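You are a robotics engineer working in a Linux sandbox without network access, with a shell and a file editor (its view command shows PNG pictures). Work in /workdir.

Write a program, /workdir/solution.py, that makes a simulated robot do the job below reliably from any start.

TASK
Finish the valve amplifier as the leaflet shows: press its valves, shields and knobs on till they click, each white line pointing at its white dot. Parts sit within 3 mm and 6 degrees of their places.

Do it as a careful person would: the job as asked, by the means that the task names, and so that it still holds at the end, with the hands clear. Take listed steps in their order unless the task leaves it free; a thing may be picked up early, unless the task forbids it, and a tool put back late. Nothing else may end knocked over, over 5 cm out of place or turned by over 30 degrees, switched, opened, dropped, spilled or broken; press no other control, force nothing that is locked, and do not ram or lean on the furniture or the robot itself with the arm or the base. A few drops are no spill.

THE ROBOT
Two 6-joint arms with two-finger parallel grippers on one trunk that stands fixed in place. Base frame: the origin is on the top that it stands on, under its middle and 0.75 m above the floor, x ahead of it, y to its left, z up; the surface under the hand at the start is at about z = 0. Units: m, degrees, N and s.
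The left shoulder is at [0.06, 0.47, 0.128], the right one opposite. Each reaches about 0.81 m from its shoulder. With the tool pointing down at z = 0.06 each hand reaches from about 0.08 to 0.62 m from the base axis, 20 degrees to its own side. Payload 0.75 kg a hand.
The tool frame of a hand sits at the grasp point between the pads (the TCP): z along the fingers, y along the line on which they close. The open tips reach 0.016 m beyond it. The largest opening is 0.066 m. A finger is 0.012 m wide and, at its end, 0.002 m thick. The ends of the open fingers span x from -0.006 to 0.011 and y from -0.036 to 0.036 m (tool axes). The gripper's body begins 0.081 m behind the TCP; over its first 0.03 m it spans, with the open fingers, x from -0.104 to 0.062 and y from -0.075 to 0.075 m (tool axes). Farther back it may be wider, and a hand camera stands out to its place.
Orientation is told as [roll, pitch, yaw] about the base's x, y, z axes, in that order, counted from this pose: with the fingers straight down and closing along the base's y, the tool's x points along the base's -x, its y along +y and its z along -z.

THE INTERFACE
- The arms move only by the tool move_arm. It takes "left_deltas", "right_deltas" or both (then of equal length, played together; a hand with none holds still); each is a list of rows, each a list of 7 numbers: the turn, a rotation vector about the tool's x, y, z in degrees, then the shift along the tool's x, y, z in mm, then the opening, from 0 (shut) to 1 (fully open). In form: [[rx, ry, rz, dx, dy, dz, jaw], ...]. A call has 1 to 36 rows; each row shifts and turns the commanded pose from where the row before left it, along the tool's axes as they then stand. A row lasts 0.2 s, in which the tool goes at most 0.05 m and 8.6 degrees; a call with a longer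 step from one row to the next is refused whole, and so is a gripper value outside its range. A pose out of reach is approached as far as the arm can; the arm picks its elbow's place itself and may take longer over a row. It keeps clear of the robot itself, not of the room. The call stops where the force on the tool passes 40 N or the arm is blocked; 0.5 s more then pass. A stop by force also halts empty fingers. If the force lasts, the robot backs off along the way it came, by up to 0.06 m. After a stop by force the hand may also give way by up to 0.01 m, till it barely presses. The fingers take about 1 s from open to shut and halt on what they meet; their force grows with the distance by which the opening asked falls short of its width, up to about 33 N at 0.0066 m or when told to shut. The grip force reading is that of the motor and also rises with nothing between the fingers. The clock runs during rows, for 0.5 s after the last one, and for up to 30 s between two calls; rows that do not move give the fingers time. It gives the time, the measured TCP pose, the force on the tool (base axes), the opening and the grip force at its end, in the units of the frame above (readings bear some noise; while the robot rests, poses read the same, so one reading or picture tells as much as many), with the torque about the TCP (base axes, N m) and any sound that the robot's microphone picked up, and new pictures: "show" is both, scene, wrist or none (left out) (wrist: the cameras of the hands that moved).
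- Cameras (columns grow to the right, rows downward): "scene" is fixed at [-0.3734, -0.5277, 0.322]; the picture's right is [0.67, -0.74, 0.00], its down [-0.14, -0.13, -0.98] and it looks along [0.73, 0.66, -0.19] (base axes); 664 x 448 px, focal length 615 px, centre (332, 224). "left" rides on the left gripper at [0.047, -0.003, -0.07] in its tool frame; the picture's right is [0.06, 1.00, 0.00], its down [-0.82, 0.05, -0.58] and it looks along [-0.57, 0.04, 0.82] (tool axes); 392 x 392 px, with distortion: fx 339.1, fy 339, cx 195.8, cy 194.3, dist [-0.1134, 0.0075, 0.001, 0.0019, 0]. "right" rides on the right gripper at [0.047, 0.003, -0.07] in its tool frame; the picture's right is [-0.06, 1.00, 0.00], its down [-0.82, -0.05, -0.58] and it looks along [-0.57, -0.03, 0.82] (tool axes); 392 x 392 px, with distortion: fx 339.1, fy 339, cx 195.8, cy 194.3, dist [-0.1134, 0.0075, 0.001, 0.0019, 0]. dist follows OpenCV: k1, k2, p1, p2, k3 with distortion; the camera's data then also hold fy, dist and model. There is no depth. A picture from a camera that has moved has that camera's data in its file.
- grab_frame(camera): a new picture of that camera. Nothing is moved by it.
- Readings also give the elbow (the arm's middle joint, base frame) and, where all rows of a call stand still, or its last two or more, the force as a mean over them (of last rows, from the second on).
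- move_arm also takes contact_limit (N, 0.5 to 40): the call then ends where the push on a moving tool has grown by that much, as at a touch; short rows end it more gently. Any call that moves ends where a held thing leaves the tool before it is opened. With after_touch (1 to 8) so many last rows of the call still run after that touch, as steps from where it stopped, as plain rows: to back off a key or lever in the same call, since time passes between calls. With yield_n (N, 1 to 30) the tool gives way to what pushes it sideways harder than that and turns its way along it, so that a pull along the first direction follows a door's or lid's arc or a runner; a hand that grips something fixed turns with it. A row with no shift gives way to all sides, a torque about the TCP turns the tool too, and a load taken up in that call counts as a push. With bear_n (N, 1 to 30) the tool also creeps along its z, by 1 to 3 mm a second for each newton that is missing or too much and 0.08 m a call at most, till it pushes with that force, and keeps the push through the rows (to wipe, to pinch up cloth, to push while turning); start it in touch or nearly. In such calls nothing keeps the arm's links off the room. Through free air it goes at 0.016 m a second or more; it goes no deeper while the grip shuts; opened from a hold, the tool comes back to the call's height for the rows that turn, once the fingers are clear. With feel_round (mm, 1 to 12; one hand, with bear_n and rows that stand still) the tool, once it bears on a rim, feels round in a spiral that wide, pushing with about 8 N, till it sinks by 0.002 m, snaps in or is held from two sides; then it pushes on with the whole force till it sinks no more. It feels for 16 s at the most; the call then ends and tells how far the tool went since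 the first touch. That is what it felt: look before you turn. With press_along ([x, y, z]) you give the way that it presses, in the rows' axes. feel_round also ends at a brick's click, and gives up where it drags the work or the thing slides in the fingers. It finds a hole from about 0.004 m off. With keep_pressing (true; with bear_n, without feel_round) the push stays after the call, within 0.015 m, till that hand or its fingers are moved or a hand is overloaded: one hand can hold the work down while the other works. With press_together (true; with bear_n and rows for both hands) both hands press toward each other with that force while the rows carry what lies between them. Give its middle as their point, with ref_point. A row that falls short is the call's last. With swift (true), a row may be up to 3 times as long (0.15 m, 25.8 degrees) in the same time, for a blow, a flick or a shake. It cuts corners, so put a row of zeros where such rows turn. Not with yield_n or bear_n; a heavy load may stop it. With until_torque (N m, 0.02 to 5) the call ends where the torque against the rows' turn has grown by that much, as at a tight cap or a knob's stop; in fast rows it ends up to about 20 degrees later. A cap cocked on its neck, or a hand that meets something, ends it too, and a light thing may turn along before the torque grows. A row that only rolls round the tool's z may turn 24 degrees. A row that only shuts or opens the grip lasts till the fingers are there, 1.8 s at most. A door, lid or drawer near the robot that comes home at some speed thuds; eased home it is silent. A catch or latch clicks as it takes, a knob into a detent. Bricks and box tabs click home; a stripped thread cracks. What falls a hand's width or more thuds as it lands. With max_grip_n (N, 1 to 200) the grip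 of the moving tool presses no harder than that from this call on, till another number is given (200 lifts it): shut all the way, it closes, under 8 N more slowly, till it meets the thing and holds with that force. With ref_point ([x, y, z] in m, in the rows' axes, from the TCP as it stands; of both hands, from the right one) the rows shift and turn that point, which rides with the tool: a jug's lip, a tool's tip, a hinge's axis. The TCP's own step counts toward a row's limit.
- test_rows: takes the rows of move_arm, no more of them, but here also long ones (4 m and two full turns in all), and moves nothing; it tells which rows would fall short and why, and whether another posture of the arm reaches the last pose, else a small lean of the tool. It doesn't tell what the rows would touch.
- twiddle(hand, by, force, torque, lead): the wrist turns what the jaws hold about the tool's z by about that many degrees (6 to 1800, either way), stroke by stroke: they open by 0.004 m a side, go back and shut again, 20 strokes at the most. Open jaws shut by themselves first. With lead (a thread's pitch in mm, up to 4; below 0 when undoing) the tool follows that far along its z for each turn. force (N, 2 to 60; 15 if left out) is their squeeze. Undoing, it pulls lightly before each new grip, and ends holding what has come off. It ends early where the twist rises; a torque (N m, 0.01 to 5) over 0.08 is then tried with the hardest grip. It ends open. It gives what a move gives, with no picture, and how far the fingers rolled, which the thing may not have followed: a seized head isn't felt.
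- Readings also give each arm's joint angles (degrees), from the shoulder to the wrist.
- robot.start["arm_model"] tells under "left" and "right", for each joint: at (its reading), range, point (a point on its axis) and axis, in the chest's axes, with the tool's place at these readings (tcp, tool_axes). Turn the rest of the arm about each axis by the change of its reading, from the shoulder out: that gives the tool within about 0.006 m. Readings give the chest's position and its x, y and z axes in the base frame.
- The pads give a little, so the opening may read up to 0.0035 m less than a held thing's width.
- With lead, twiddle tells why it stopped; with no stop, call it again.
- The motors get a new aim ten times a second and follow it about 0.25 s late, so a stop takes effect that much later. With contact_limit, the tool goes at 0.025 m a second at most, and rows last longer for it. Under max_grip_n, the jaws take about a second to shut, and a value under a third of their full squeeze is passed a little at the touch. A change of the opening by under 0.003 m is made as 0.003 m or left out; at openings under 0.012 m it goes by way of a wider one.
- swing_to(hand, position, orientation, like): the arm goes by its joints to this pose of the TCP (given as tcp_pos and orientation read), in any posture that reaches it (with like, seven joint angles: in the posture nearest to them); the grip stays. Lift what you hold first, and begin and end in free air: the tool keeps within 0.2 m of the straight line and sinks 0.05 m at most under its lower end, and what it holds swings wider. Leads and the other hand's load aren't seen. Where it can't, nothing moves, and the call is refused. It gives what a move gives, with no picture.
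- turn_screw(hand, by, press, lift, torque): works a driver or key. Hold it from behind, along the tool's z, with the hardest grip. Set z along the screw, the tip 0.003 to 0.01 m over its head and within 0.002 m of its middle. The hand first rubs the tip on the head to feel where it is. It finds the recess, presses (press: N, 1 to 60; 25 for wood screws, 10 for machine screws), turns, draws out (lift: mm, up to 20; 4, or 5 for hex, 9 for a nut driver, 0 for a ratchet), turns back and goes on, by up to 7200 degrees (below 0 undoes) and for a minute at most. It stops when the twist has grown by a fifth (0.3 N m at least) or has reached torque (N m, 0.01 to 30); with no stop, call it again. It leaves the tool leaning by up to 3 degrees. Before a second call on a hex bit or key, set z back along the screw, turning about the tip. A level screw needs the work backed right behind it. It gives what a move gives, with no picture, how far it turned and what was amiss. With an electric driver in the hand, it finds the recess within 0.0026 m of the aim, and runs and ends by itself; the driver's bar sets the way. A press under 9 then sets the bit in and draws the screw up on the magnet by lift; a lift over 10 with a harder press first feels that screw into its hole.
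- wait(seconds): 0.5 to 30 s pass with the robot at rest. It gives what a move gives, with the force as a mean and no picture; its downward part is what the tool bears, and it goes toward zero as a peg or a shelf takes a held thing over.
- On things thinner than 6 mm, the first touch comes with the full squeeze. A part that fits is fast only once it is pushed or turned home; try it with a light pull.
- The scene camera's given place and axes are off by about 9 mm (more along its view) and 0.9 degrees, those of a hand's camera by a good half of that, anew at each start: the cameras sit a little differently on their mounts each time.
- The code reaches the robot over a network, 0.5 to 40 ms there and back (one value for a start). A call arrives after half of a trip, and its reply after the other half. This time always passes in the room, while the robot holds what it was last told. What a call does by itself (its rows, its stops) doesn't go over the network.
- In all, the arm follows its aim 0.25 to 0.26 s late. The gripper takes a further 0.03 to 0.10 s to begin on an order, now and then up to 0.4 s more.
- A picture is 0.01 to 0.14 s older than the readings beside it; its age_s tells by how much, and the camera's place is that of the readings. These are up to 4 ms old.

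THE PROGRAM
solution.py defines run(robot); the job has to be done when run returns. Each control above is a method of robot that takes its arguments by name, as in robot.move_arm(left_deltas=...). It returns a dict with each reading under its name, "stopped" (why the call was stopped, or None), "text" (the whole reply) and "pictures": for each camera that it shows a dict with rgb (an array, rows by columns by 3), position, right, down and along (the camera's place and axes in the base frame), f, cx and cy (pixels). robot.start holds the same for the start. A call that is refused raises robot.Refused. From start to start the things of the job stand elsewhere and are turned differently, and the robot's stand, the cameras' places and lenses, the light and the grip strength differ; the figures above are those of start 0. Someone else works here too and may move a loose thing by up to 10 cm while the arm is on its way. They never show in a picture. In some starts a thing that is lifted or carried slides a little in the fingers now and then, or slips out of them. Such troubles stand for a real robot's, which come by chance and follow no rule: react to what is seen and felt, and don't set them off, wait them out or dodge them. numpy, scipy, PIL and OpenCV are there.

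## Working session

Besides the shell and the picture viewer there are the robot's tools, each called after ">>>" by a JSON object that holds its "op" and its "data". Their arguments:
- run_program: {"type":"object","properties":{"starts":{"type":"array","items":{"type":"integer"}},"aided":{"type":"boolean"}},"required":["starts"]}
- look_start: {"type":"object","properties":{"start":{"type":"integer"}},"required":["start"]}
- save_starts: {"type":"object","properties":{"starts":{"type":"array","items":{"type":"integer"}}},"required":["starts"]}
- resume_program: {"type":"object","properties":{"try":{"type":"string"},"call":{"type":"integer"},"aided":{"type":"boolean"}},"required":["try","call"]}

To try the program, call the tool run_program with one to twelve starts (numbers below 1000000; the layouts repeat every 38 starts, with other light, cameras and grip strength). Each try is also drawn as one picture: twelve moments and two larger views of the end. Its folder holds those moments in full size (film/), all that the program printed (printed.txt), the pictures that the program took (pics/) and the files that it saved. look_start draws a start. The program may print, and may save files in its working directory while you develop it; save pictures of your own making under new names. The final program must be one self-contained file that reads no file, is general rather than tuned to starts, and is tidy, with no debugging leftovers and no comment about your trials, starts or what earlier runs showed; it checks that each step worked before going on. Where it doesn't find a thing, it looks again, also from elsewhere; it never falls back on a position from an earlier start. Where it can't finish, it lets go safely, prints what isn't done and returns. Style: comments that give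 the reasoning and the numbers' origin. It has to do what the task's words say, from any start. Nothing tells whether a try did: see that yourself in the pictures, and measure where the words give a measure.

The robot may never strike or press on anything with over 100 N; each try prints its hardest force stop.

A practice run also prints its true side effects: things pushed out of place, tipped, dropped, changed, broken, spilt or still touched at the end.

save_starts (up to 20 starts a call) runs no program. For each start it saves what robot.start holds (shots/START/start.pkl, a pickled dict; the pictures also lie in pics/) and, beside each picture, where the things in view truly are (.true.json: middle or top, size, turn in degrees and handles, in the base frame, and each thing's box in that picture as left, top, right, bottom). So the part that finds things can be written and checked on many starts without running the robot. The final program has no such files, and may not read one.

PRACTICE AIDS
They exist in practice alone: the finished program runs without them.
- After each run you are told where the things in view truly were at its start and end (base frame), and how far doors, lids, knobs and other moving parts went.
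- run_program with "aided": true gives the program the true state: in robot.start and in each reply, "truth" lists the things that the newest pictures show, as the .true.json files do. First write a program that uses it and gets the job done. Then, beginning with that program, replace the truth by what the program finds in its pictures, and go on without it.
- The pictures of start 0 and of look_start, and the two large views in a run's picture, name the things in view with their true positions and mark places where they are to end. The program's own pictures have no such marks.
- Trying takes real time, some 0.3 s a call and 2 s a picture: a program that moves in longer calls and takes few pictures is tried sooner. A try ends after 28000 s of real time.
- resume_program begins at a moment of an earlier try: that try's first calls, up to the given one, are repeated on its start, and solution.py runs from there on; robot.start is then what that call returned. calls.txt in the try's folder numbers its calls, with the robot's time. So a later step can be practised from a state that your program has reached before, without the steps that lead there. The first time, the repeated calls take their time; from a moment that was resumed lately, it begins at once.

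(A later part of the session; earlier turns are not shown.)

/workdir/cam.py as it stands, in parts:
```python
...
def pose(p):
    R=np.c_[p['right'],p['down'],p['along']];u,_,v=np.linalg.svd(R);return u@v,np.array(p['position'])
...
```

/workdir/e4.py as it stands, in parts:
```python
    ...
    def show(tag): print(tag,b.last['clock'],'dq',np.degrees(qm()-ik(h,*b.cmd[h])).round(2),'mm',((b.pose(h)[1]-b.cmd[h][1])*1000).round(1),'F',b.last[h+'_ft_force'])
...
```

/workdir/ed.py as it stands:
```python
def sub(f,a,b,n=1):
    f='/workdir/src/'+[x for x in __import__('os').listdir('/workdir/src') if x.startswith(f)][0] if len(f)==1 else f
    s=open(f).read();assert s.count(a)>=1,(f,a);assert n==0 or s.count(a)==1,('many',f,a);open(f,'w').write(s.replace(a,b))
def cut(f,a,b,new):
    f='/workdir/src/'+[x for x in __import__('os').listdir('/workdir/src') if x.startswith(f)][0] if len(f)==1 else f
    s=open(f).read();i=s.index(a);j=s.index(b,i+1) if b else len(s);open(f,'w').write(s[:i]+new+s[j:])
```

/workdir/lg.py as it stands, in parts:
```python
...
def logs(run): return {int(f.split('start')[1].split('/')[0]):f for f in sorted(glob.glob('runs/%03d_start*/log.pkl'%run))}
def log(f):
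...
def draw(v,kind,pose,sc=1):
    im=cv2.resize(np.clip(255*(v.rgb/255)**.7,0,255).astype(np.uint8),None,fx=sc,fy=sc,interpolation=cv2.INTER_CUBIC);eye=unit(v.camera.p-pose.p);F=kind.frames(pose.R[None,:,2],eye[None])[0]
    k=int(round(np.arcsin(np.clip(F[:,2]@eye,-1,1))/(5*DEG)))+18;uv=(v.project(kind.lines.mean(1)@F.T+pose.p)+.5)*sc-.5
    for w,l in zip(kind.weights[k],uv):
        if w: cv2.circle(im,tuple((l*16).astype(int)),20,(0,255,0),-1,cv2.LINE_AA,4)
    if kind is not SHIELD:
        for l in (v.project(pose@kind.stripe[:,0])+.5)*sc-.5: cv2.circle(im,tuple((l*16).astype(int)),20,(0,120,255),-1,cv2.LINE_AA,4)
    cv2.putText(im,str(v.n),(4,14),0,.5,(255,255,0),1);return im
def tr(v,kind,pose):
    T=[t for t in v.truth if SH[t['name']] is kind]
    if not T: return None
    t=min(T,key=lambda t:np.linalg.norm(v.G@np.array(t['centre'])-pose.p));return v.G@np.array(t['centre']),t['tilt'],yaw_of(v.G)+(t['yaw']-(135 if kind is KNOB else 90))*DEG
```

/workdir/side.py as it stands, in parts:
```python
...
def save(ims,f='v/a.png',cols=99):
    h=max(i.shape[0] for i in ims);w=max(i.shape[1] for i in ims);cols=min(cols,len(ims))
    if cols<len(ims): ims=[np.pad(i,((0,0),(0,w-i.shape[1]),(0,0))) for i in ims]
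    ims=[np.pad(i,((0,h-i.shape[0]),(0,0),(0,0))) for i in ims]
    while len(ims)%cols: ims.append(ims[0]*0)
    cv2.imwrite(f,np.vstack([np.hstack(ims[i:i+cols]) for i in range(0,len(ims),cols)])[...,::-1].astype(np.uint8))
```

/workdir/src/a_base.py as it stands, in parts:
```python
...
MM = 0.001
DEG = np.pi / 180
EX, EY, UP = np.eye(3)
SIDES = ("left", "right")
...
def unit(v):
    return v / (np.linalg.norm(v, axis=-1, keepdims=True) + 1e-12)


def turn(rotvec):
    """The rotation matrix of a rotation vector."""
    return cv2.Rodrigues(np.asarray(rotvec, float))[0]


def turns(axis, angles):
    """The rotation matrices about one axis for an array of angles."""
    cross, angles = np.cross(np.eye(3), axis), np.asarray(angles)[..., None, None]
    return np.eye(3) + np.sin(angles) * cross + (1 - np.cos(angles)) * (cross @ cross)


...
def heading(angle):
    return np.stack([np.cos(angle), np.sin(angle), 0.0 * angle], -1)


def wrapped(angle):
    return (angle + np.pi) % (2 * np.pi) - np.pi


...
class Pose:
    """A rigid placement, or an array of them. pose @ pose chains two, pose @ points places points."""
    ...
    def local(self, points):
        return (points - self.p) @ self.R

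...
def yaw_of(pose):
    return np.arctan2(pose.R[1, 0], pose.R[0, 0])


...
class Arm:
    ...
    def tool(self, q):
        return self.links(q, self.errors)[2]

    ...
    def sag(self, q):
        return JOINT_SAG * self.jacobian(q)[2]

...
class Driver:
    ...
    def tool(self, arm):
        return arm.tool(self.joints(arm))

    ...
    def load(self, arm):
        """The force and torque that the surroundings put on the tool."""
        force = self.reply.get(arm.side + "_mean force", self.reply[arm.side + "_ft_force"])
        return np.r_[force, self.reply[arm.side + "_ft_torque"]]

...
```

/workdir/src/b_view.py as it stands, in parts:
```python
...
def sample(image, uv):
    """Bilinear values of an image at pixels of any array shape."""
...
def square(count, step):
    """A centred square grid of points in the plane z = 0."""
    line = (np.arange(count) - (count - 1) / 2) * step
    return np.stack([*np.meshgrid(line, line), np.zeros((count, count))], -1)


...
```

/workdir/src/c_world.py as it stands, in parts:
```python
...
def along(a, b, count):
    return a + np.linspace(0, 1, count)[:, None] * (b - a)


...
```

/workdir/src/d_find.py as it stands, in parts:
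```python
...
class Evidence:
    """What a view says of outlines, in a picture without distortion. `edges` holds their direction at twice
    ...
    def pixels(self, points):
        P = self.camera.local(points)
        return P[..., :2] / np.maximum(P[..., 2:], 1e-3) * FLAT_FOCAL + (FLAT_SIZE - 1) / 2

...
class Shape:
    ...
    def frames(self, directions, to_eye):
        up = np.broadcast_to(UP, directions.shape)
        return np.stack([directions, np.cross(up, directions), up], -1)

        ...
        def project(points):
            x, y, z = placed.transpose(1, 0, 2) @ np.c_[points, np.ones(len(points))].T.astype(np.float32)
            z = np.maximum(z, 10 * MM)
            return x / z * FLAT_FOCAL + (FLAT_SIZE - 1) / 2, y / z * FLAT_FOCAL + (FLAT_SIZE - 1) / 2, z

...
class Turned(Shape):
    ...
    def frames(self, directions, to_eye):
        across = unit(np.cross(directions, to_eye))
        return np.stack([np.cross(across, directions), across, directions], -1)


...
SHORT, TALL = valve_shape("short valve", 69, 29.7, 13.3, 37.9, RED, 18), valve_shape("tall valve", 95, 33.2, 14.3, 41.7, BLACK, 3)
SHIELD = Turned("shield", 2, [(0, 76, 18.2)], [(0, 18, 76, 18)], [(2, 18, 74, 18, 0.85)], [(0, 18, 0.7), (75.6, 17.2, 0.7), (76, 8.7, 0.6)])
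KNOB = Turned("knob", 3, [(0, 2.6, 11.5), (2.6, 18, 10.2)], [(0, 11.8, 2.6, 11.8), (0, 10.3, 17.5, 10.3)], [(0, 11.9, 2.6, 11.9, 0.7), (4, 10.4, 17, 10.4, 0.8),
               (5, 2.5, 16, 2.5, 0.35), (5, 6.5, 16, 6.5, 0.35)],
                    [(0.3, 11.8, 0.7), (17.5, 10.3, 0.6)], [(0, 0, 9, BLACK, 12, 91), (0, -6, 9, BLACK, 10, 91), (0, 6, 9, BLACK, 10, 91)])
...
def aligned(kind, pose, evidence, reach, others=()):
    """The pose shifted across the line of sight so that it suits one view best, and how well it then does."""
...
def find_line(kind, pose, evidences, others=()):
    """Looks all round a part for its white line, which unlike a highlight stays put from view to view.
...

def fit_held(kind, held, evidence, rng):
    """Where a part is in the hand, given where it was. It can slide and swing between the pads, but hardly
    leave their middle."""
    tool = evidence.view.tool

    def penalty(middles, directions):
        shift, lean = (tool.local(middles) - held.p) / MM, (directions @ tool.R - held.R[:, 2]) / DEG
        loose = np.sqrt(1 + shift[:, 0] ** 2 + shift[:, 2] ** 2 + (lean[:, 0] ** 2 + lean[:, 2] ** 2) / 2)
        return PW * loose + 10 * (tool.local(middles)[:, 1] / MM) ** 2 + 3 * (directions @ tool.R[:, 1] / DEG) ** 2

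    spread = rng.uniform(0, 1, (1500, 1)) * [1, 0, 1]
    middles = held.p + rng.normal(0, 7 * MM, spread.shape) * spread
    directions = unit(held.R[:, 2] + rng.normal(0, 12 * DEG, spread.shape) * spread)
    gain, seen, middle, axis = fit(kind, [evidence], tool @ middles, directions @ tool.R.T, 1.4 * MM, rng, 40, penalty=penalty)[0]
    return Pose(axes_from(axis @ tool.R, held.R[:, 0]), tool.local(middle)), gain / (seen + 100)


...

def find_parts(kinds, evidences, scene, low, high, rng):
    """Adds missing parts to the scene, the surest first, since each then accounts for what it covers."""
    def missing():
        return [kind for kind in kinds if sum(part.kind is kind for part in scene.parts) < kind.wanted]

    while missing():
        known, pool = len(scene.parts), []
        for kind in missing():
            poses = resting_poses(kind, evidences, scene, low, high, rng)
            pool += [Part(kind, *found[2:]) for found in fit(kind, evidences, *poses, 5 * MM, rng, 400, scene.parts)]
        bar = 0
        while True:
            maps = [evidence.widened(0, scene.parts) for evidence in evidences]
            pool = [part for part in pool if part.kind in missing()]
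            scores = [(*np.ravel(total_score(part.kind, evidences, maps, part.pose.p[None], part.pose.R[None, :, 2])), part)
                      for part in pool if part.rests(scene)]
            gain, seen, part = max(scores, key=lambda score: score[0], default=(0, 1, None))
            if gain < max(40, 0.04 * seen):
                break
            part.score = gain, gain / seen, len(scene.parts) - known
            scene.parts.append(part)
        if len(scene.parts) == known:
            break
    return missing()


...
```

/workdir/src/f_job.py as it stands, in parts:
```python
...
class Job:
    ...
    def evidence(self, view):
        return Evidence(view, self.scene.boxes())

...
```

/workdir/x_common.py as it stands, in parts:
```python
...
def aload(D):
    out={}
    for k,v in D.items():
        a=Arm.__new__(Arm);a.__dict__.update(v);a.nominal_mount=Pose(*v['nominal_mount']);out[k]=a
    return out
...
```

```bash
cd /workdir; cat > t14.py <<'E'
import sys
exec(open('lg.py').read())
rng=np.random.default_rng(0)
for run in sys.argv[1:]:
  for s,f in logs(int(run)).items():
    arms,sc,V=log(f);o=[]
    for v in V:
        if v.tag not in('closed','held','in','pressed') or v.kind is SHIELD: continue
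        k=v.kind;e=Evidence(v,[]);p=v.tool@v.held;t=tr(v,k,p)
        if t[1]>10 or abs(v.held.R[2,2])<.8: continue
        an,nv,cl,rv=find_line(k,p,[e]);a,q=aligned(k,p,e,1.5*MM)
        o.append('%d%s%s %.2f %.1f/%.1f y%.1f'%(v.n,k.name[0],v.tag[0],cl-rv,wrapped(yaw_of(p)-t[2])/DEG,wrapped(yaw_of(p@Pose(turn(UP*an)))-t[2])/DEG,v.tool.local(a.p)[1]/MM))
    print(s,' | '.join(o))
E
export OMP_NUM_THREADS=1 OPENBLAS_NUM_THREADS=1; python3 t14.py 24 25
cat > t15.py <<'E'
exec(open('lg.py').read())
for s,f in logs(25).items():
    D=pickle.load(open(f,'rb'));arms=aload(D['arms']);M=D['M']
    for side in SIDES:
        L=[m for m in M if m['side']==side and m['who']=='go' and m['ok']];a=arms[side]
        E=np.array([m['q1']-m['path'][-1]-m['trim'] for m in L])/DEG;S=np.array([a.sag(m['path'][-1]) for m in L])/DEG;W=np.array([np.sign(m['path'][-1]-(m['path'][-2] if len(m['path'])>1 else m['q0'])) for m in L])
        print(s,side,len(L),'mean',E.mean(0).round(2),'sd',E.std(0).round(2),'dir',(E*W).mean(0).round(2))
    print([ (m['who'],m['q1'].round(2),m['path'][-1].round(2),m['F']) for m in M if not m['ok']])
    if s==3:
      for m in M[-45:]:
        a=arms[m['side']];print(m['who'][:6],m['who2'][:6],'%.1fs'%(m['t1']-m['t0']),'way',((a.tool(m['path'][-1]).p-a.tool(m['q0']).p)/MM).round(0),'miss',((a.tool(m['q1']).p-a.tool(m['path'][-1]).p)/MM).round(1),((m['q1']-m['path'][-1])/DEG).round(2)[1:3],'trim',(m['trim']/DEG).round(2)[1:3])
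E
python3 t15.py
```

```text
25 57sh 0.01 6.2/-6.8 y-0.1 | 58sh 0.11 5.8/-5.5 y0.0 | 65sh 0.30 -1.2/0.4 y0.1 | 66sh 0.27 -0.8/1.4 y0.2 | 73th 0.32 0.3/0.2 y-0.1 | 74th 0.35 0.0/-0.1 y-0.1 | 81th 0.00 1.2/1.2 y1.2 | 82th 0.00 1.1/1.1 y-0.2
37 59sh 0.33 2.6/-0.3 y0.2 | 60sh 0.24 2.1/-0.7 y0.1 | 67sh 0.21 2.2/-2.9 y0.3 | 68sh 0.05 2.1/-0.2 y1.2 | 75th 0.35 0.6/1.0 y0.5 | 76th 0.36 0.9/0.1 y0.2 | 91th 0.32 -0.1/1.9 y0.3 | 92th 0.29 -0.0/3.1 y0.4 | 126kh 0.42 -0.4/-0.3 y-0.5 | 127kh 0.42 -0.1/0.5 y-0.7 | 134kh 0.39 1.0/4.7 y0.9 | 135kh 0.34 1.1/5.3 y0.9 | 142kh 0.31 0.9/1.0 y0.4 | 143kh 0.34 1.1/-0.8 y0.1
4 57sh 0.26 3.5/0.4 y0.0 | 58sh 0.20 3.8/2.1 y0.1 | 65sh 0.16 2.3/-1.8 y-0.2 | 66sh 0.21 2.9/-0.5 y-0.4 | 73th 0.26 0.5/-0.7 y0.0 | 74th 0.25 1.0/-1.1 y-0.0 | 81th 0.25 0.3/-0.6 y0.4 | 82th 0.19 0.0/0.4 y0.4 | 121kh 0.41 -1.5/1.6 y0.6 | 122kh 0.38 -1.3/3.8 y0.5 | 145kh 0.33 -0.2/4.7 y0.0 | 146kh 0.40 0.0/3.4 y0.3
3 57sc 0.34 2.0/-1.6 y-0.1 | 58sh 0.27 1.9/-1.1 y0.1 | 59sh 0.24 1.7/-0.3 y0.1 | 60si 0.17 2.0/4.0 y1.4 | 61sp 0.19 2.0/4.7 y1.7 | 68sc 0.17 2.4/-4.1 y-0.5 | 69sh 0.18 2.5/-5.3 y-0.7 | 70sh 0.10 2.9/-2.6 y-0.2 | 71si 0.16 3.0/0.6 y0.6 | 72sp 0.17 3.0/1.0 y0.6 | 79tc 0.27 -0.4/1.4 y0.3 | 80th 0.27 -0.5/2.0 y0.5 | 81th 0.29 -0.2/0.2 y0.0 | 82ti 0.26 -6.9/0.9 y0.3 | 83tp 0.25 -7.9/-0.5 y0.3 | 99tc 0.35 -0.4/0.5 y0.1 | 100th 0.32 -0.4/0.1 y-0.0 | 101th 0.30 -4.0/-0.1 y0.2 | 102ti 0.29 -4.0/-0.9 y0.1 | 103tp 0.30 -3.9/-0.7 y0.1
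31 57sc 0.18 -1.2/-0.9 y0.0 | 58sh 0.17 -1.0/-0.4 y0.1 | 59sh 0.14 -1.0/-0.2 y0.2 | 60si 0.03 -0.8/-38.5 y-0.4 | 61sp 0.01 -0.8/-2.6 y-0.5
3 left 60 mean [-0.1   0.04  0.14 -0.   -0.15 -0.09] sd [0.21 0.27 0.19 0.29 0.2  0.31] dir [-0.06  0.05 -0.01  0.08 -0.03 -0.03]
3 right 32 mean [-0.12  0.14 -0.2   0.11  0.01 -0.17] sd [0.23 0.3  0.32 0.29 0.25 0.36] dir [-0.04  0.07  0.01  0.01  0.02 -0.04]
[]
settle take 1.6s way [-0. -1.  0.] miss [ 1.9 -0.9  1.8] [-0.05 -0.1 ] trim [-0.12 -0.02]
settle take 1.7s way [-2.  1. -2.] miss [0.8 0.1 0.5] [ 0.01 -0.1 ] trim [-0.1   0.01]
slide withdr 2.2s way [-0. -2. 25.] miss [ 0.8 -0.4  1.4] [-0.24  0.03] trim [-0.11  0.04]
go approa 6.5s way [  16. -126.   76.] miss [-1.5 -0.9 -0.3] [0.08 0.03] trim [-0.11  0.04]
slide put 1.6s way [  2.   1. -10.] miss [-1.7 -0.5 -1.5] [ 0.32 -0.05] trim [-0.11  0.04]
settle lower 1.7s way [ 2.  1. -2.] miss [-1.9 -0.6  0.1] [-0.03  0.11] trim [-0.11  0.04]
settle lower 1.6s way [ 2.  1. -0.] miss [-1.  -0.5  0.2] [0.01 0.01] trim [-0.1   0.01]
settle lower 1.6s way [ 1.  1. -0.] miss [-0.9 -0.5  0.2] [ 0.02 -0.  ] trim [-0.1  0. ]
settle lower 1.6s way [ 1.  1. -0.] miss [-0.5 -0.4 -0. ] [-0.03  0.09] trim [-0.11  0.  ]
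settle lower 1.6s way [1. 0. 0.] miss [-0.5  0.6  0.5] [-0.01 -0.06] trim [-0.1  -0.02]
slide lower 1.6s way [  0.  -1. -10.] miss [-0.6  0.3 -1.6] [0.25 0.09] trim [-0.1  -0.01]
slide lower 1.6s way [ 1. -0. -6.] miss [0.1 0.1 2.3] [-0.09 -0.15] trim [-0.1  -0.01]
slide withdr 2.3s way [ 0. -0. 40.] miss [ 0.9  0.1 -3.1] [ 0.74 -0.35] trim [-0.1  -0.01]
go view_o 8.3s way [-52. -34.  -9.] miss [-1.6  0.1 -1.2] [0.04 0.22] trim [-0.1  -0.01]
go view_o 5.6s way [70. -6.  4.] miss [ 0.6  0.  -1.6] [ 0.27 -0.03] trim [-0.1  -0.01]
go view_o 4.2s way [ 19.  67. -14.] miss [ 1.  -1.  -0.5] [ 0.46 -0.45] trim [-0.1  -0.01]
go view_o 4.1s way [-104.   22.   47.] miss [0.9 0.4 4. ] [-0.55 -0.15] trim [-0.1  -0.01]
go approa 14.5s way [ 58. -49. -31.] miss [ 0.1  0.5 -0.8] [0.05 0.1 ] trim [-0.1  -0.01]
settle take 1.9s way [-0. -1. -0.] miss [0.7 0.1 0. ] [-0.02  0.01] trim [-0.1  -0.01]
settle take 1.6s way [-1. -0. -0.] miss [-1.2 -0.3  0.2] [-0.03  0.02] trim [-0.09 -0.01]
slide take 1.8s way [  1.   0. -23.] miss [ 0.1  0.4 -1. ] [0.04 0.14] trim [-0.08 -0.02]
slide take 1.7s way [ -0.  -0. -11.] miss [-0.   0.8 -1.2] [0.05 0.18] trim [-0.08 -0.02]
settle take 1.6s way [ 0. -1.  1.] miss [ 0.5 -0.3  0.6] [-0.04 -0.09] trim [-0.08 -0.02]
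settle take 1.7s way [-1.  0. -1.] miss [ 0.4 -0.3  0.4] [-0.04 -0.05] trim [-0.07  0.01]
slide withdr 2.1s way [ 0.  0. 35.] miss [-0.2  0.  -1.7] [0.11 0.19] trim [-0.06  0.03]
go approa 12.4s way [  20. -241.   29.] miss [-0.3  0.9 -1.8] [0.01 0.31] trim [-0.06  0.03]
slide put 1.7s way [ 0. -1.  2.] miss [ 1.  -0.6 -1.3] [ 0.19 -0.1 ] trim [-0.06  0.03]
settle lower 1.6s way [-1.  1. -3.] miss [ 0.1  0.3 -5.9] [0.13 0.89] trim [-0.06  0.03]
settle lower 1.7s way [-0. -0.  6.] miss [ 0.4 -0.4 -2.1] [ 0.38 -0.31] trim [-0.1  -0.24]
settle lower 1.5s way [-0.  0.  2.] miss [ 0.2 -0.1 -1.9] [0.18 0.03] trim [-0.21 -0.15]
settle lower 1.6s way [-0.  0.  2.] miss [ 0.1  0.1 -1.2] [ 0.24 -0.21] trim [-0.27 -0.16]
settle lower 1.6s way [-0. -0.  1.] miss [ 0.2 -0.1 -1.5] [0.12 0.06] trim [-0.34 -0.09]
slide lower 1.6s way [-0.  0. -8.] miss [-0.1  0.2 -3.3] [0.2  0.25] trim [-0.37 -0.11]
slide withdr 2.4s way [ 0.  0. 40.] miss [ 0.2 -0.1  1.6] [-0.25  0.18] trim [-0.37 -0.11]
go use 5.1s way [-87. 472. 144.] miss [-1.5 -1.6  2.6] [-0.54 -0.12] trim [-0.37 -0.11]
go view_o 4.5s way [ 118.  296. -188.] miss [ 0.9  1.7 -1. ] [ 0.56 -0.76] trim [0. 0.]
go view_o 8.0s way [ -3.  88. -38.] miss [0.1 0.8 0.4] [ 0.65 -1.18] trim [0. 0.]
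go view_o 5.2s way [-74.   4.   7.] miss [-0.1  2.8  1. ] [ 0.25 -0.6 ] trim [0. 0.]
go view_o 5.2s way [ -31. -107.   29.] miss [1.3 1.2 0.5] [ 0.25 -0.34] trim [0. 0.]
go use 6.6s way [ -14. -286.  189.] miss [0.3 0.8 1.5] [ 0.15 -0.39] trim [0. 0.]
go approa 6.3s way [  90. -577. -202.] miss [-2.6 -1.5  7. ] [-0.55 -0.12] trim [-0.37 -0.11]
settle take 1.9s way [ 2.  2. -0.] miss [-2.1  0.1  9. ] [-2.9   4.18] trim [-0.37 -0.11]
settle take 1.6s way [ 2. -0. -9.] miss [-1.5 -0.3  6. ] [-2.45  3.85] trim [ 0.5  -1.37]
slide take 2.8s way [  2.  -1. -75.] miss [ 0.2 -3.2  3.2] [ 1.17 -2.86] trim [ 1.23 -2.52]
slide take 1.7s way [ -0.   3. -15.] miss [ 1.8 -2.9  4.8] [ 0.67 -2.11] trim [ 1.23 -2.52]
31 left 37 mean [-0.02  0.08  0.15 -0.03 -0.06 -0.09] sd [0.14 0.19 0.15 0.14 0.13 0.19] dir [-0.05  0.07 -0.02 -0.03  0.05 -0.01]
31 right 27 mean [-0.02 -0.1   0.14 -0.04 -0.09  0.03] sd [0.17 0.28 0.45 0.18 0.31 0.23] dir [-0.03 -0.03  0.01  0.09  0.1  -0.16]
[('go', array([ 1.17, -0.19,  2.66, -0.84,  1.34, -0.28]), array([ 1.19, -0.19,  2.69, -0.85,  1.34, -0.14]), array([ 2.3 , -2.  ,  1.6 , -0.15,  0.1 , -0.01]))]
```

```bash
cd /workdir; cat > t16.py <<'E'
import sys
exec(open('lg.py').read())
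rng=np.random.default_rng(0);ims=[]
def unroll(v,k,p):
    if k is KNOB: g=square(150,.18*MM)+UP*9*MM
    else:
        a,h=np.meshgrid(np.linspace(-100,100,200)*DEG,np.linspace(10,40,150)*MM-k.length/2);g=heading(a)*14.6*MM+h[...,None]*UP
    im=np.clip(255*(sample(v.rgb,v.project(p@g))/255)**.7,0,255).astype(np.uint8).copy()
    if k is KNOB: im[75,::4]=0,255,0
    else: im[::4,100]=0,255,0
    cv2.putText(im,str(v.n),(2,12),0,.4,(255,255,0),1);return np.pad(im,((0,2),(0,202-im.shape[1]),(0,0)))
for run,s,ns in((24,25,(57,58,65,73,81,82)),(24,37,(67,68,91,126,134,135)),(24,4,(65,66,122,145,146,138)),(25,3,(60,68,69,71,82,101)),(25,31,(57,59,60,61))):
    arms,sc,V=log(logs(run)[s])
    for n in ns: v=V[n-1];ims.append(unroll(v,v.kind,v.tool@v.held))
save(ims,cols=6)
E
python3 t16.py
```

```text
(no output)
```

View /workdir/v/a.png

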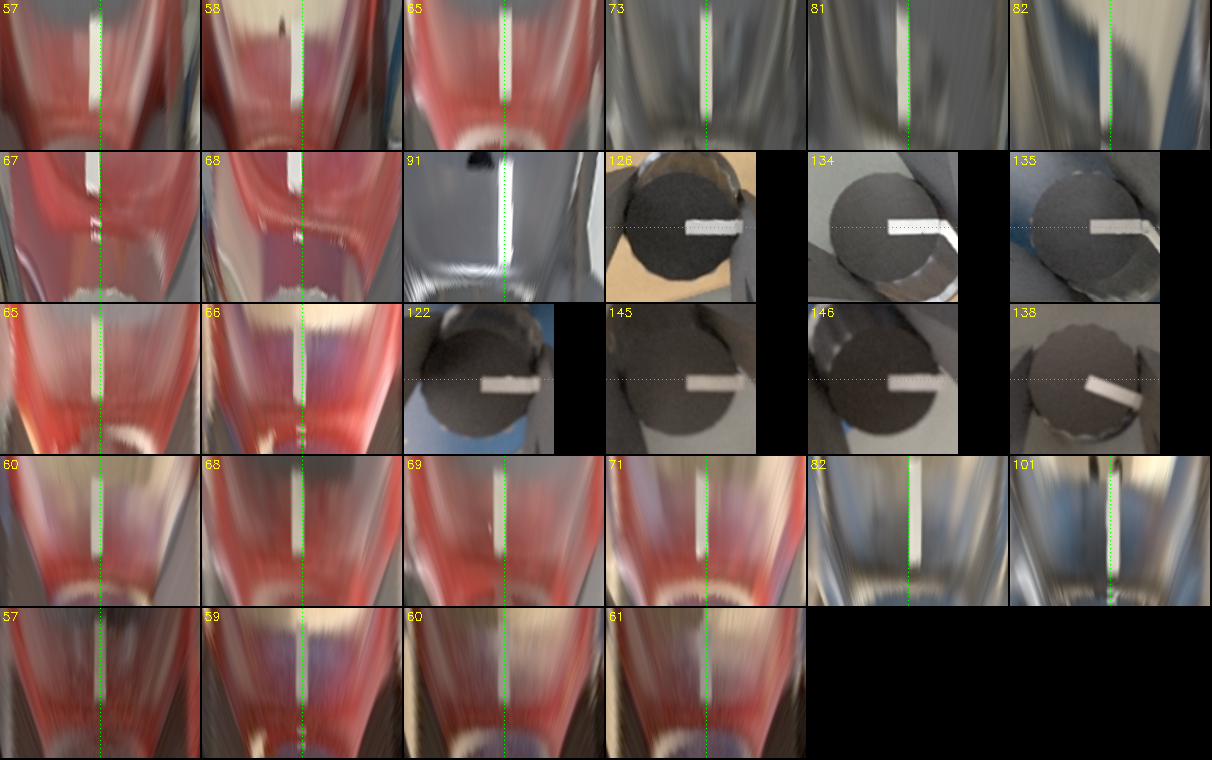

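```bash
cd /workdir; cat > t17.py <<'E'
exec(open('lg.py').read());ims=[]
for run,s,ns in((24,37,(66,67,68)),(25,3,(68,69,99,101,82))):
    arms,sc,V=log(logs(run)[s])
    for n in ns:
        v=V[n-1];ims.append(draw(v,v.kind,v.tool@v.held)[:330,60:340] if v.kind else v.rgb.astype(np.uint8)[:330,60:340])
save(ims,cols=4)
E
python3 t17.py
```

```text
(no output)
```

View /workdir/v/a.png

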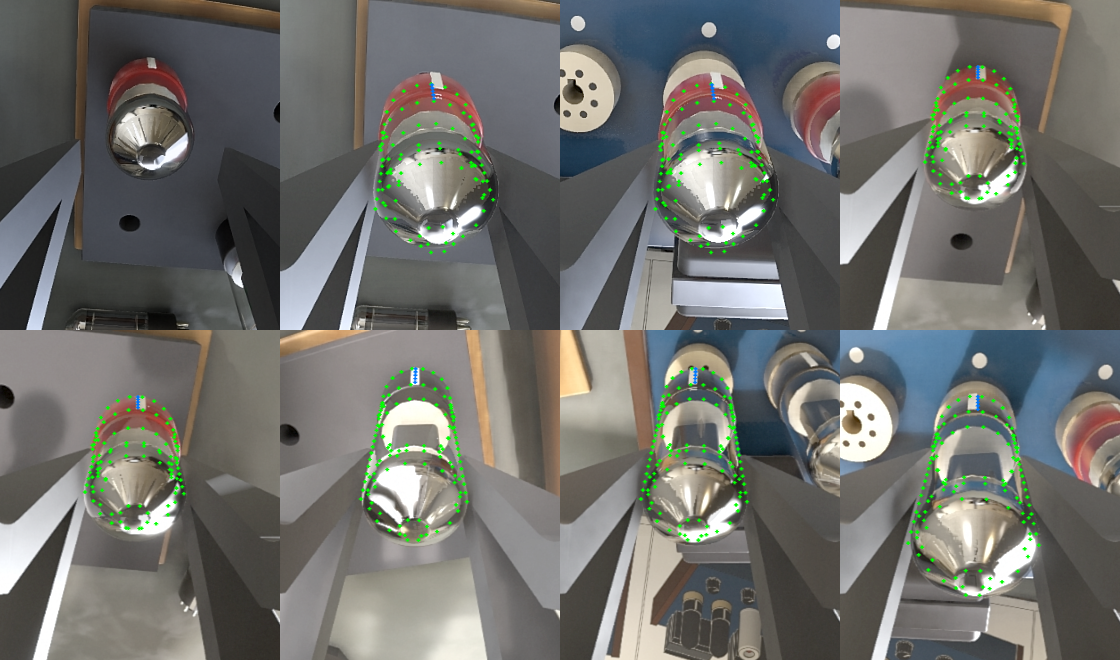

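```bash
cd /workdir; python3 - <<'E'
from ed import *
cut('d','def fit_held(','def find_parts(','''def line_turn(kind, pose, evidence):
    """Measures, in one close view, by how much a part's line is turned from the pose's x: its two edges
    are laid over the picture. On a knob the line's own direction tells, wherever the middle may be.
    Gives None if it doesn't show."""
    angles = np.arange(-22, 22.1, 0.5) * DEG
    offsets = np.arange(-2, 2.1, 0.1) * MM if kind is KNOB else np.zeros(1)
    white, score = evidence.picture[..., 1:].mean(-1), 0
    for side in (1, -1):
        for beyond, sign in ((-0.3 * MM, 1), (0.3 * MM, -1)):
            points = kind.line + (offsets[:, None, None] + side * (kind.line_width / 2 + beyond)) * EY
            places = pose @ np.einsum("aij,okj->aoki", turns(UP, angles), points)
            if sign > 0:
                inner = sample(white, evidence.pixels(places))
            else:
                step = inner - sample(white, evidence.pixels(places))
        score = score + np.mean(np.sqrt(np.maximum(step, 0)), -1) / 2
    score = score.max(1)
    peak = np.maximum(score - 0.95 * score.max(), 0)
    return peak @ angles / peak.sum(), score.max()


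''')
open('src/d_find.py','a').write('''KNOB.line, KNOB.line_width = along(np.array([1, 0, 9]), np.array([8.7, 0, 9]), 14) * MM, 2.6 * MM
for kind, base in ((SHORT, 30), (TALL, 33.5)):
    kind.line, kind.line_width = along(np.array([14.7, 0, 16]), np.array([14.7, 0, base - 3]), 10) * MM - UP * kind.length / 2, 3.05 * MM
''')
E
cat > t14.py <<'E'
import sys
exec(open('lg.py').read())
rng=np.random.default_rng(0)
for run in sys.argv[1:]:
  for s,f in logs(int(run)).items():
    arms,sc,V=log(f);o=[]
    for v in V:
        if v.tag not in('closed','held','in','pressed'): continue
        k=v.kind;e=Evidence(v,[]);p=v.tool@v.held;t=tr(v,k,p);L=''
        if t[1]<10 and abs(v.held.R[2,2])>.8 and k is not SHIELD:
            an,st=line_turn(k,p,e);L=' L%.2f %.1f'%(st,wrapped(yaw_of(p@Pose(turn(UP*an)))-t[2])/DEG)
        a,q=aligned(k,p,e,5*MM);d=(a.p-p.p)@v.tool.R/MM
        o.append('%d%s%s %.1f,%.1f'%(v.n,k.name[:2],v.tag[0],np.hypot(d[0],d[2])*np.sign(d[0]),d[1])+L)
    print(s,' | '.join(o))
E
export OMP_NUM_THREADS=1 OPENBLAS_NUM_THREADS=1; python3 t14.py 24 25
```

```text
25 57shh 0.0,0.0 L0.85 1.4 | 58shh -0.1,0.0 L0.76 0.7 | 65shh -2.4,0.4 L0.87 0.2 | 66shh -3.9,2.1 L0.87 0.5 | 73tah -0.4,-0.1 L0.92 0.5 | 74tah -0.5,-0.5 L0.90 0.2 | 81tah -2.4,1.3 L0.82 -3.6 | 82tah -0.6,0.5 L0.75 -3.5
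37 59shh -0.6,0.2 L0.97 -0.4 | 60shh -0.6,-0.0 L0.82 -0.9 | 67shh -0.8,0.3 L0.36 -4.5 | 68shh 3.5,0.6 L0.29 -4.1 | 75tah -0.4,0.5 L1.04 -0.6 | 76tah -0.4,0.2 L1.06 -0.4 | 83tah -0.1,0.4 | 84tah 0.1,0.0 | 91tah 0.1,0.3 L0.69 0.9 | 92tah 0.2,0.5 L0.83 0.7 | 99shh 0.6,-0.5 | 100shh 0.4,-0.6 | 107shh -0.3,-0.3 | 108shh -0.3,-0.4 | 115shh 0.6,0.4 | 116shh 0.8,0.5 | 126knh 0.1,-0.4 L1.20 -0.1 | 127knh 0.3,-0.7 L1.17 -0.3 | 134knh -0.0,0.9 L1.12 0.2 | 135knh -0.1,0.9 L1.03 0.8 | 142knh -0.1,0.4 L0.90 0.3 | 143knh 0.0,0.1 L0.98 0.5
4 57shh -2.7,1.0 L0.86 0.2 | 58shh -3.6,-1.4 L0.81 0.5 | 65shh -2.4,0.4 L0.78 -0.0 | 66shh -4.4,0.6 L0.72 0.6 | 73tah 0.0,0.0 L0.86 -0.4 | 74tah 0.0,0.0 L0.77 0.3 | 81tah -0.3,0.5 L0.74 -2.0 | 82tah -2.9,0.4 L0.71 -2.3 | 89shh 0.2,0.6 | 90shh -0.1,-0.4 | 97shh -0.5,-0.2 | 98shh -0.0,0.6 | 105shh 0.1,0.2 | 106shh 0.1,0.4 | 121knh -0.8,0.7 L0.91 -0.8 | 122knh -0.6,0.5 L0.90 -0.6 | 129knh -0.4,-0.1 | 130knh -0.3,-0.1 | 137knh -0.5,0.6 | 138knh -0.0,1.0 | 145knh -0.1,0.0 L0.83 0.5 | 146knh -0.1,0.4 L0.84 -0.1
3 57shc -3.4,1.0 L0.83 -1.2 | 58shh -3.5,0.1 L0.80 -1.0 | 59shh -3.1,0.0 L0.75 -1.0 | 60shi -3.1,0.0 L0.69 -0.8 | 61shp -3.1,0.2 L0.70 -0.8 | 68shc -2.0,-0.7 L0.86 -1.7 | 69shh -2.6,-0.8 L0.76 -1.5 | 70shh -2.5,0.3 L0.75 -1.2 | 71shi -2.3,0.6 L0.71 -0.9 | 72shp -2.7,0.4 L0.71 -1.0 | 79tac 0.0,0.2 L0.86 0.3 | 80tah 0.2,0.5 L0.88 -0.0 | 81tah 0.1,0.0 L0.86 0.2 | 82tai 0.1,0.3 L0.84 0.3 | 83tap 0.1,0.3 L0.81 -1.1 | 90tac 0.8,0.1 | 91tah 0.8,-0.0 | 92tah 0.9,0.1 | 99tac -0.4,0.1 L0.85 0.1 | 100tah -0.5,0.0 L0.79 0.1 | 101tah -0.5,0.3 L0.81 -0.9 | 102tai -0.7,0.1 L0.79 -1.0 | 103tap -0.7,0.1 L0.81 -0.5
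31 57shc -2.9,0.7 L0.82 -1.1 | 58shh -2.4,0.0 L0.68 -0.9 | 59shh -2.8,0.7 L0.65 -1.1 | 60shi -2.1,-0.1 L0.42 -1.1 | 61shp -1.9,-0.4 L0.43 -1.0
```

```bash
cd /workdir; cat > t18.py <<'E'
exec(open('lg.py').read());ims=[]
from scipy.ndimage import maximum_filter
H={SHORT:[],TALL:[]}
for run in(24,25):
  for s,f in logs(run).items():
    arms,sc,V=log(f)
    for v in V:
        if v.tag in('closed','held') and v.kind in H and (s,v.n) not in((37,67),(37,68)): H[v.kind].append((Evidence(v,[]),v.tool@v.held))
        if v.tag=='examine':
            nxt=next((w for w in V[v.n:] if w.tag!='examine'),None)
            if nxt is None: continue
            part=min(nxt.parts,key=lambda p:np.linalg.norm(v.project(p.pose.p)-196));t=tr(v,part.kind,part.pose)
            if part.kind in H and t[1]<2: H[part.kind].append((Evidence(v,[]),part.pose))
for k,L in H.items():
  for close in(1,0):
    hs=np.arange(k.length/MM+3,8,-.25);rs=np.arange(0,19,.25);S=np.zeros((len(hs),len(rs),3));N=S+1e-9
    for e,p in L:
        if (np.linalg.norm(e.camera.p-p.p)<.125)!=close: continue
        R=k.frames(p.R[None,:,2],unit(e.camera.p-p.p)[None])[0]
        for an in np.arange(0,360,10)*DEG:
            pts=p.p+(hs[:,None,None]*MM-k.length/2)*R[:,2]+rs[None,:,None]*MM*(R@heading(an));u=e.pixels(pts);d=unit(e.pixels(pts+R@heading(an+np.pi/2)*1e-4)-u);f=sample(e.edges,u)
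            c=0 if np.cos(an)>.5 else 2 if np.cos(an)<-.5 else 1;w=f[...,2]>0
            S[...,c]+=w*(f[...,0]*(d[...,1]**2-d[...,0]**2)-2*f[...,1]*d[...,0]*d[...,1]);N[...,c]+=w
    im=cv2.resize(np.clip(S/N*260,0,255).astype(np.uint8),None,fx=3,fy=3)[:760]
    for h in range(10,96,5): cv2.putText(im,str(h),(0,int((hs[0]-h)*12)+5),0,.4,(255,255,255),1)
    for r in(5,10,15): im[::6,r*12]=255
    ims.append(im)
save(ims)
E
python3 t18.py
```

```text
(no output)
```

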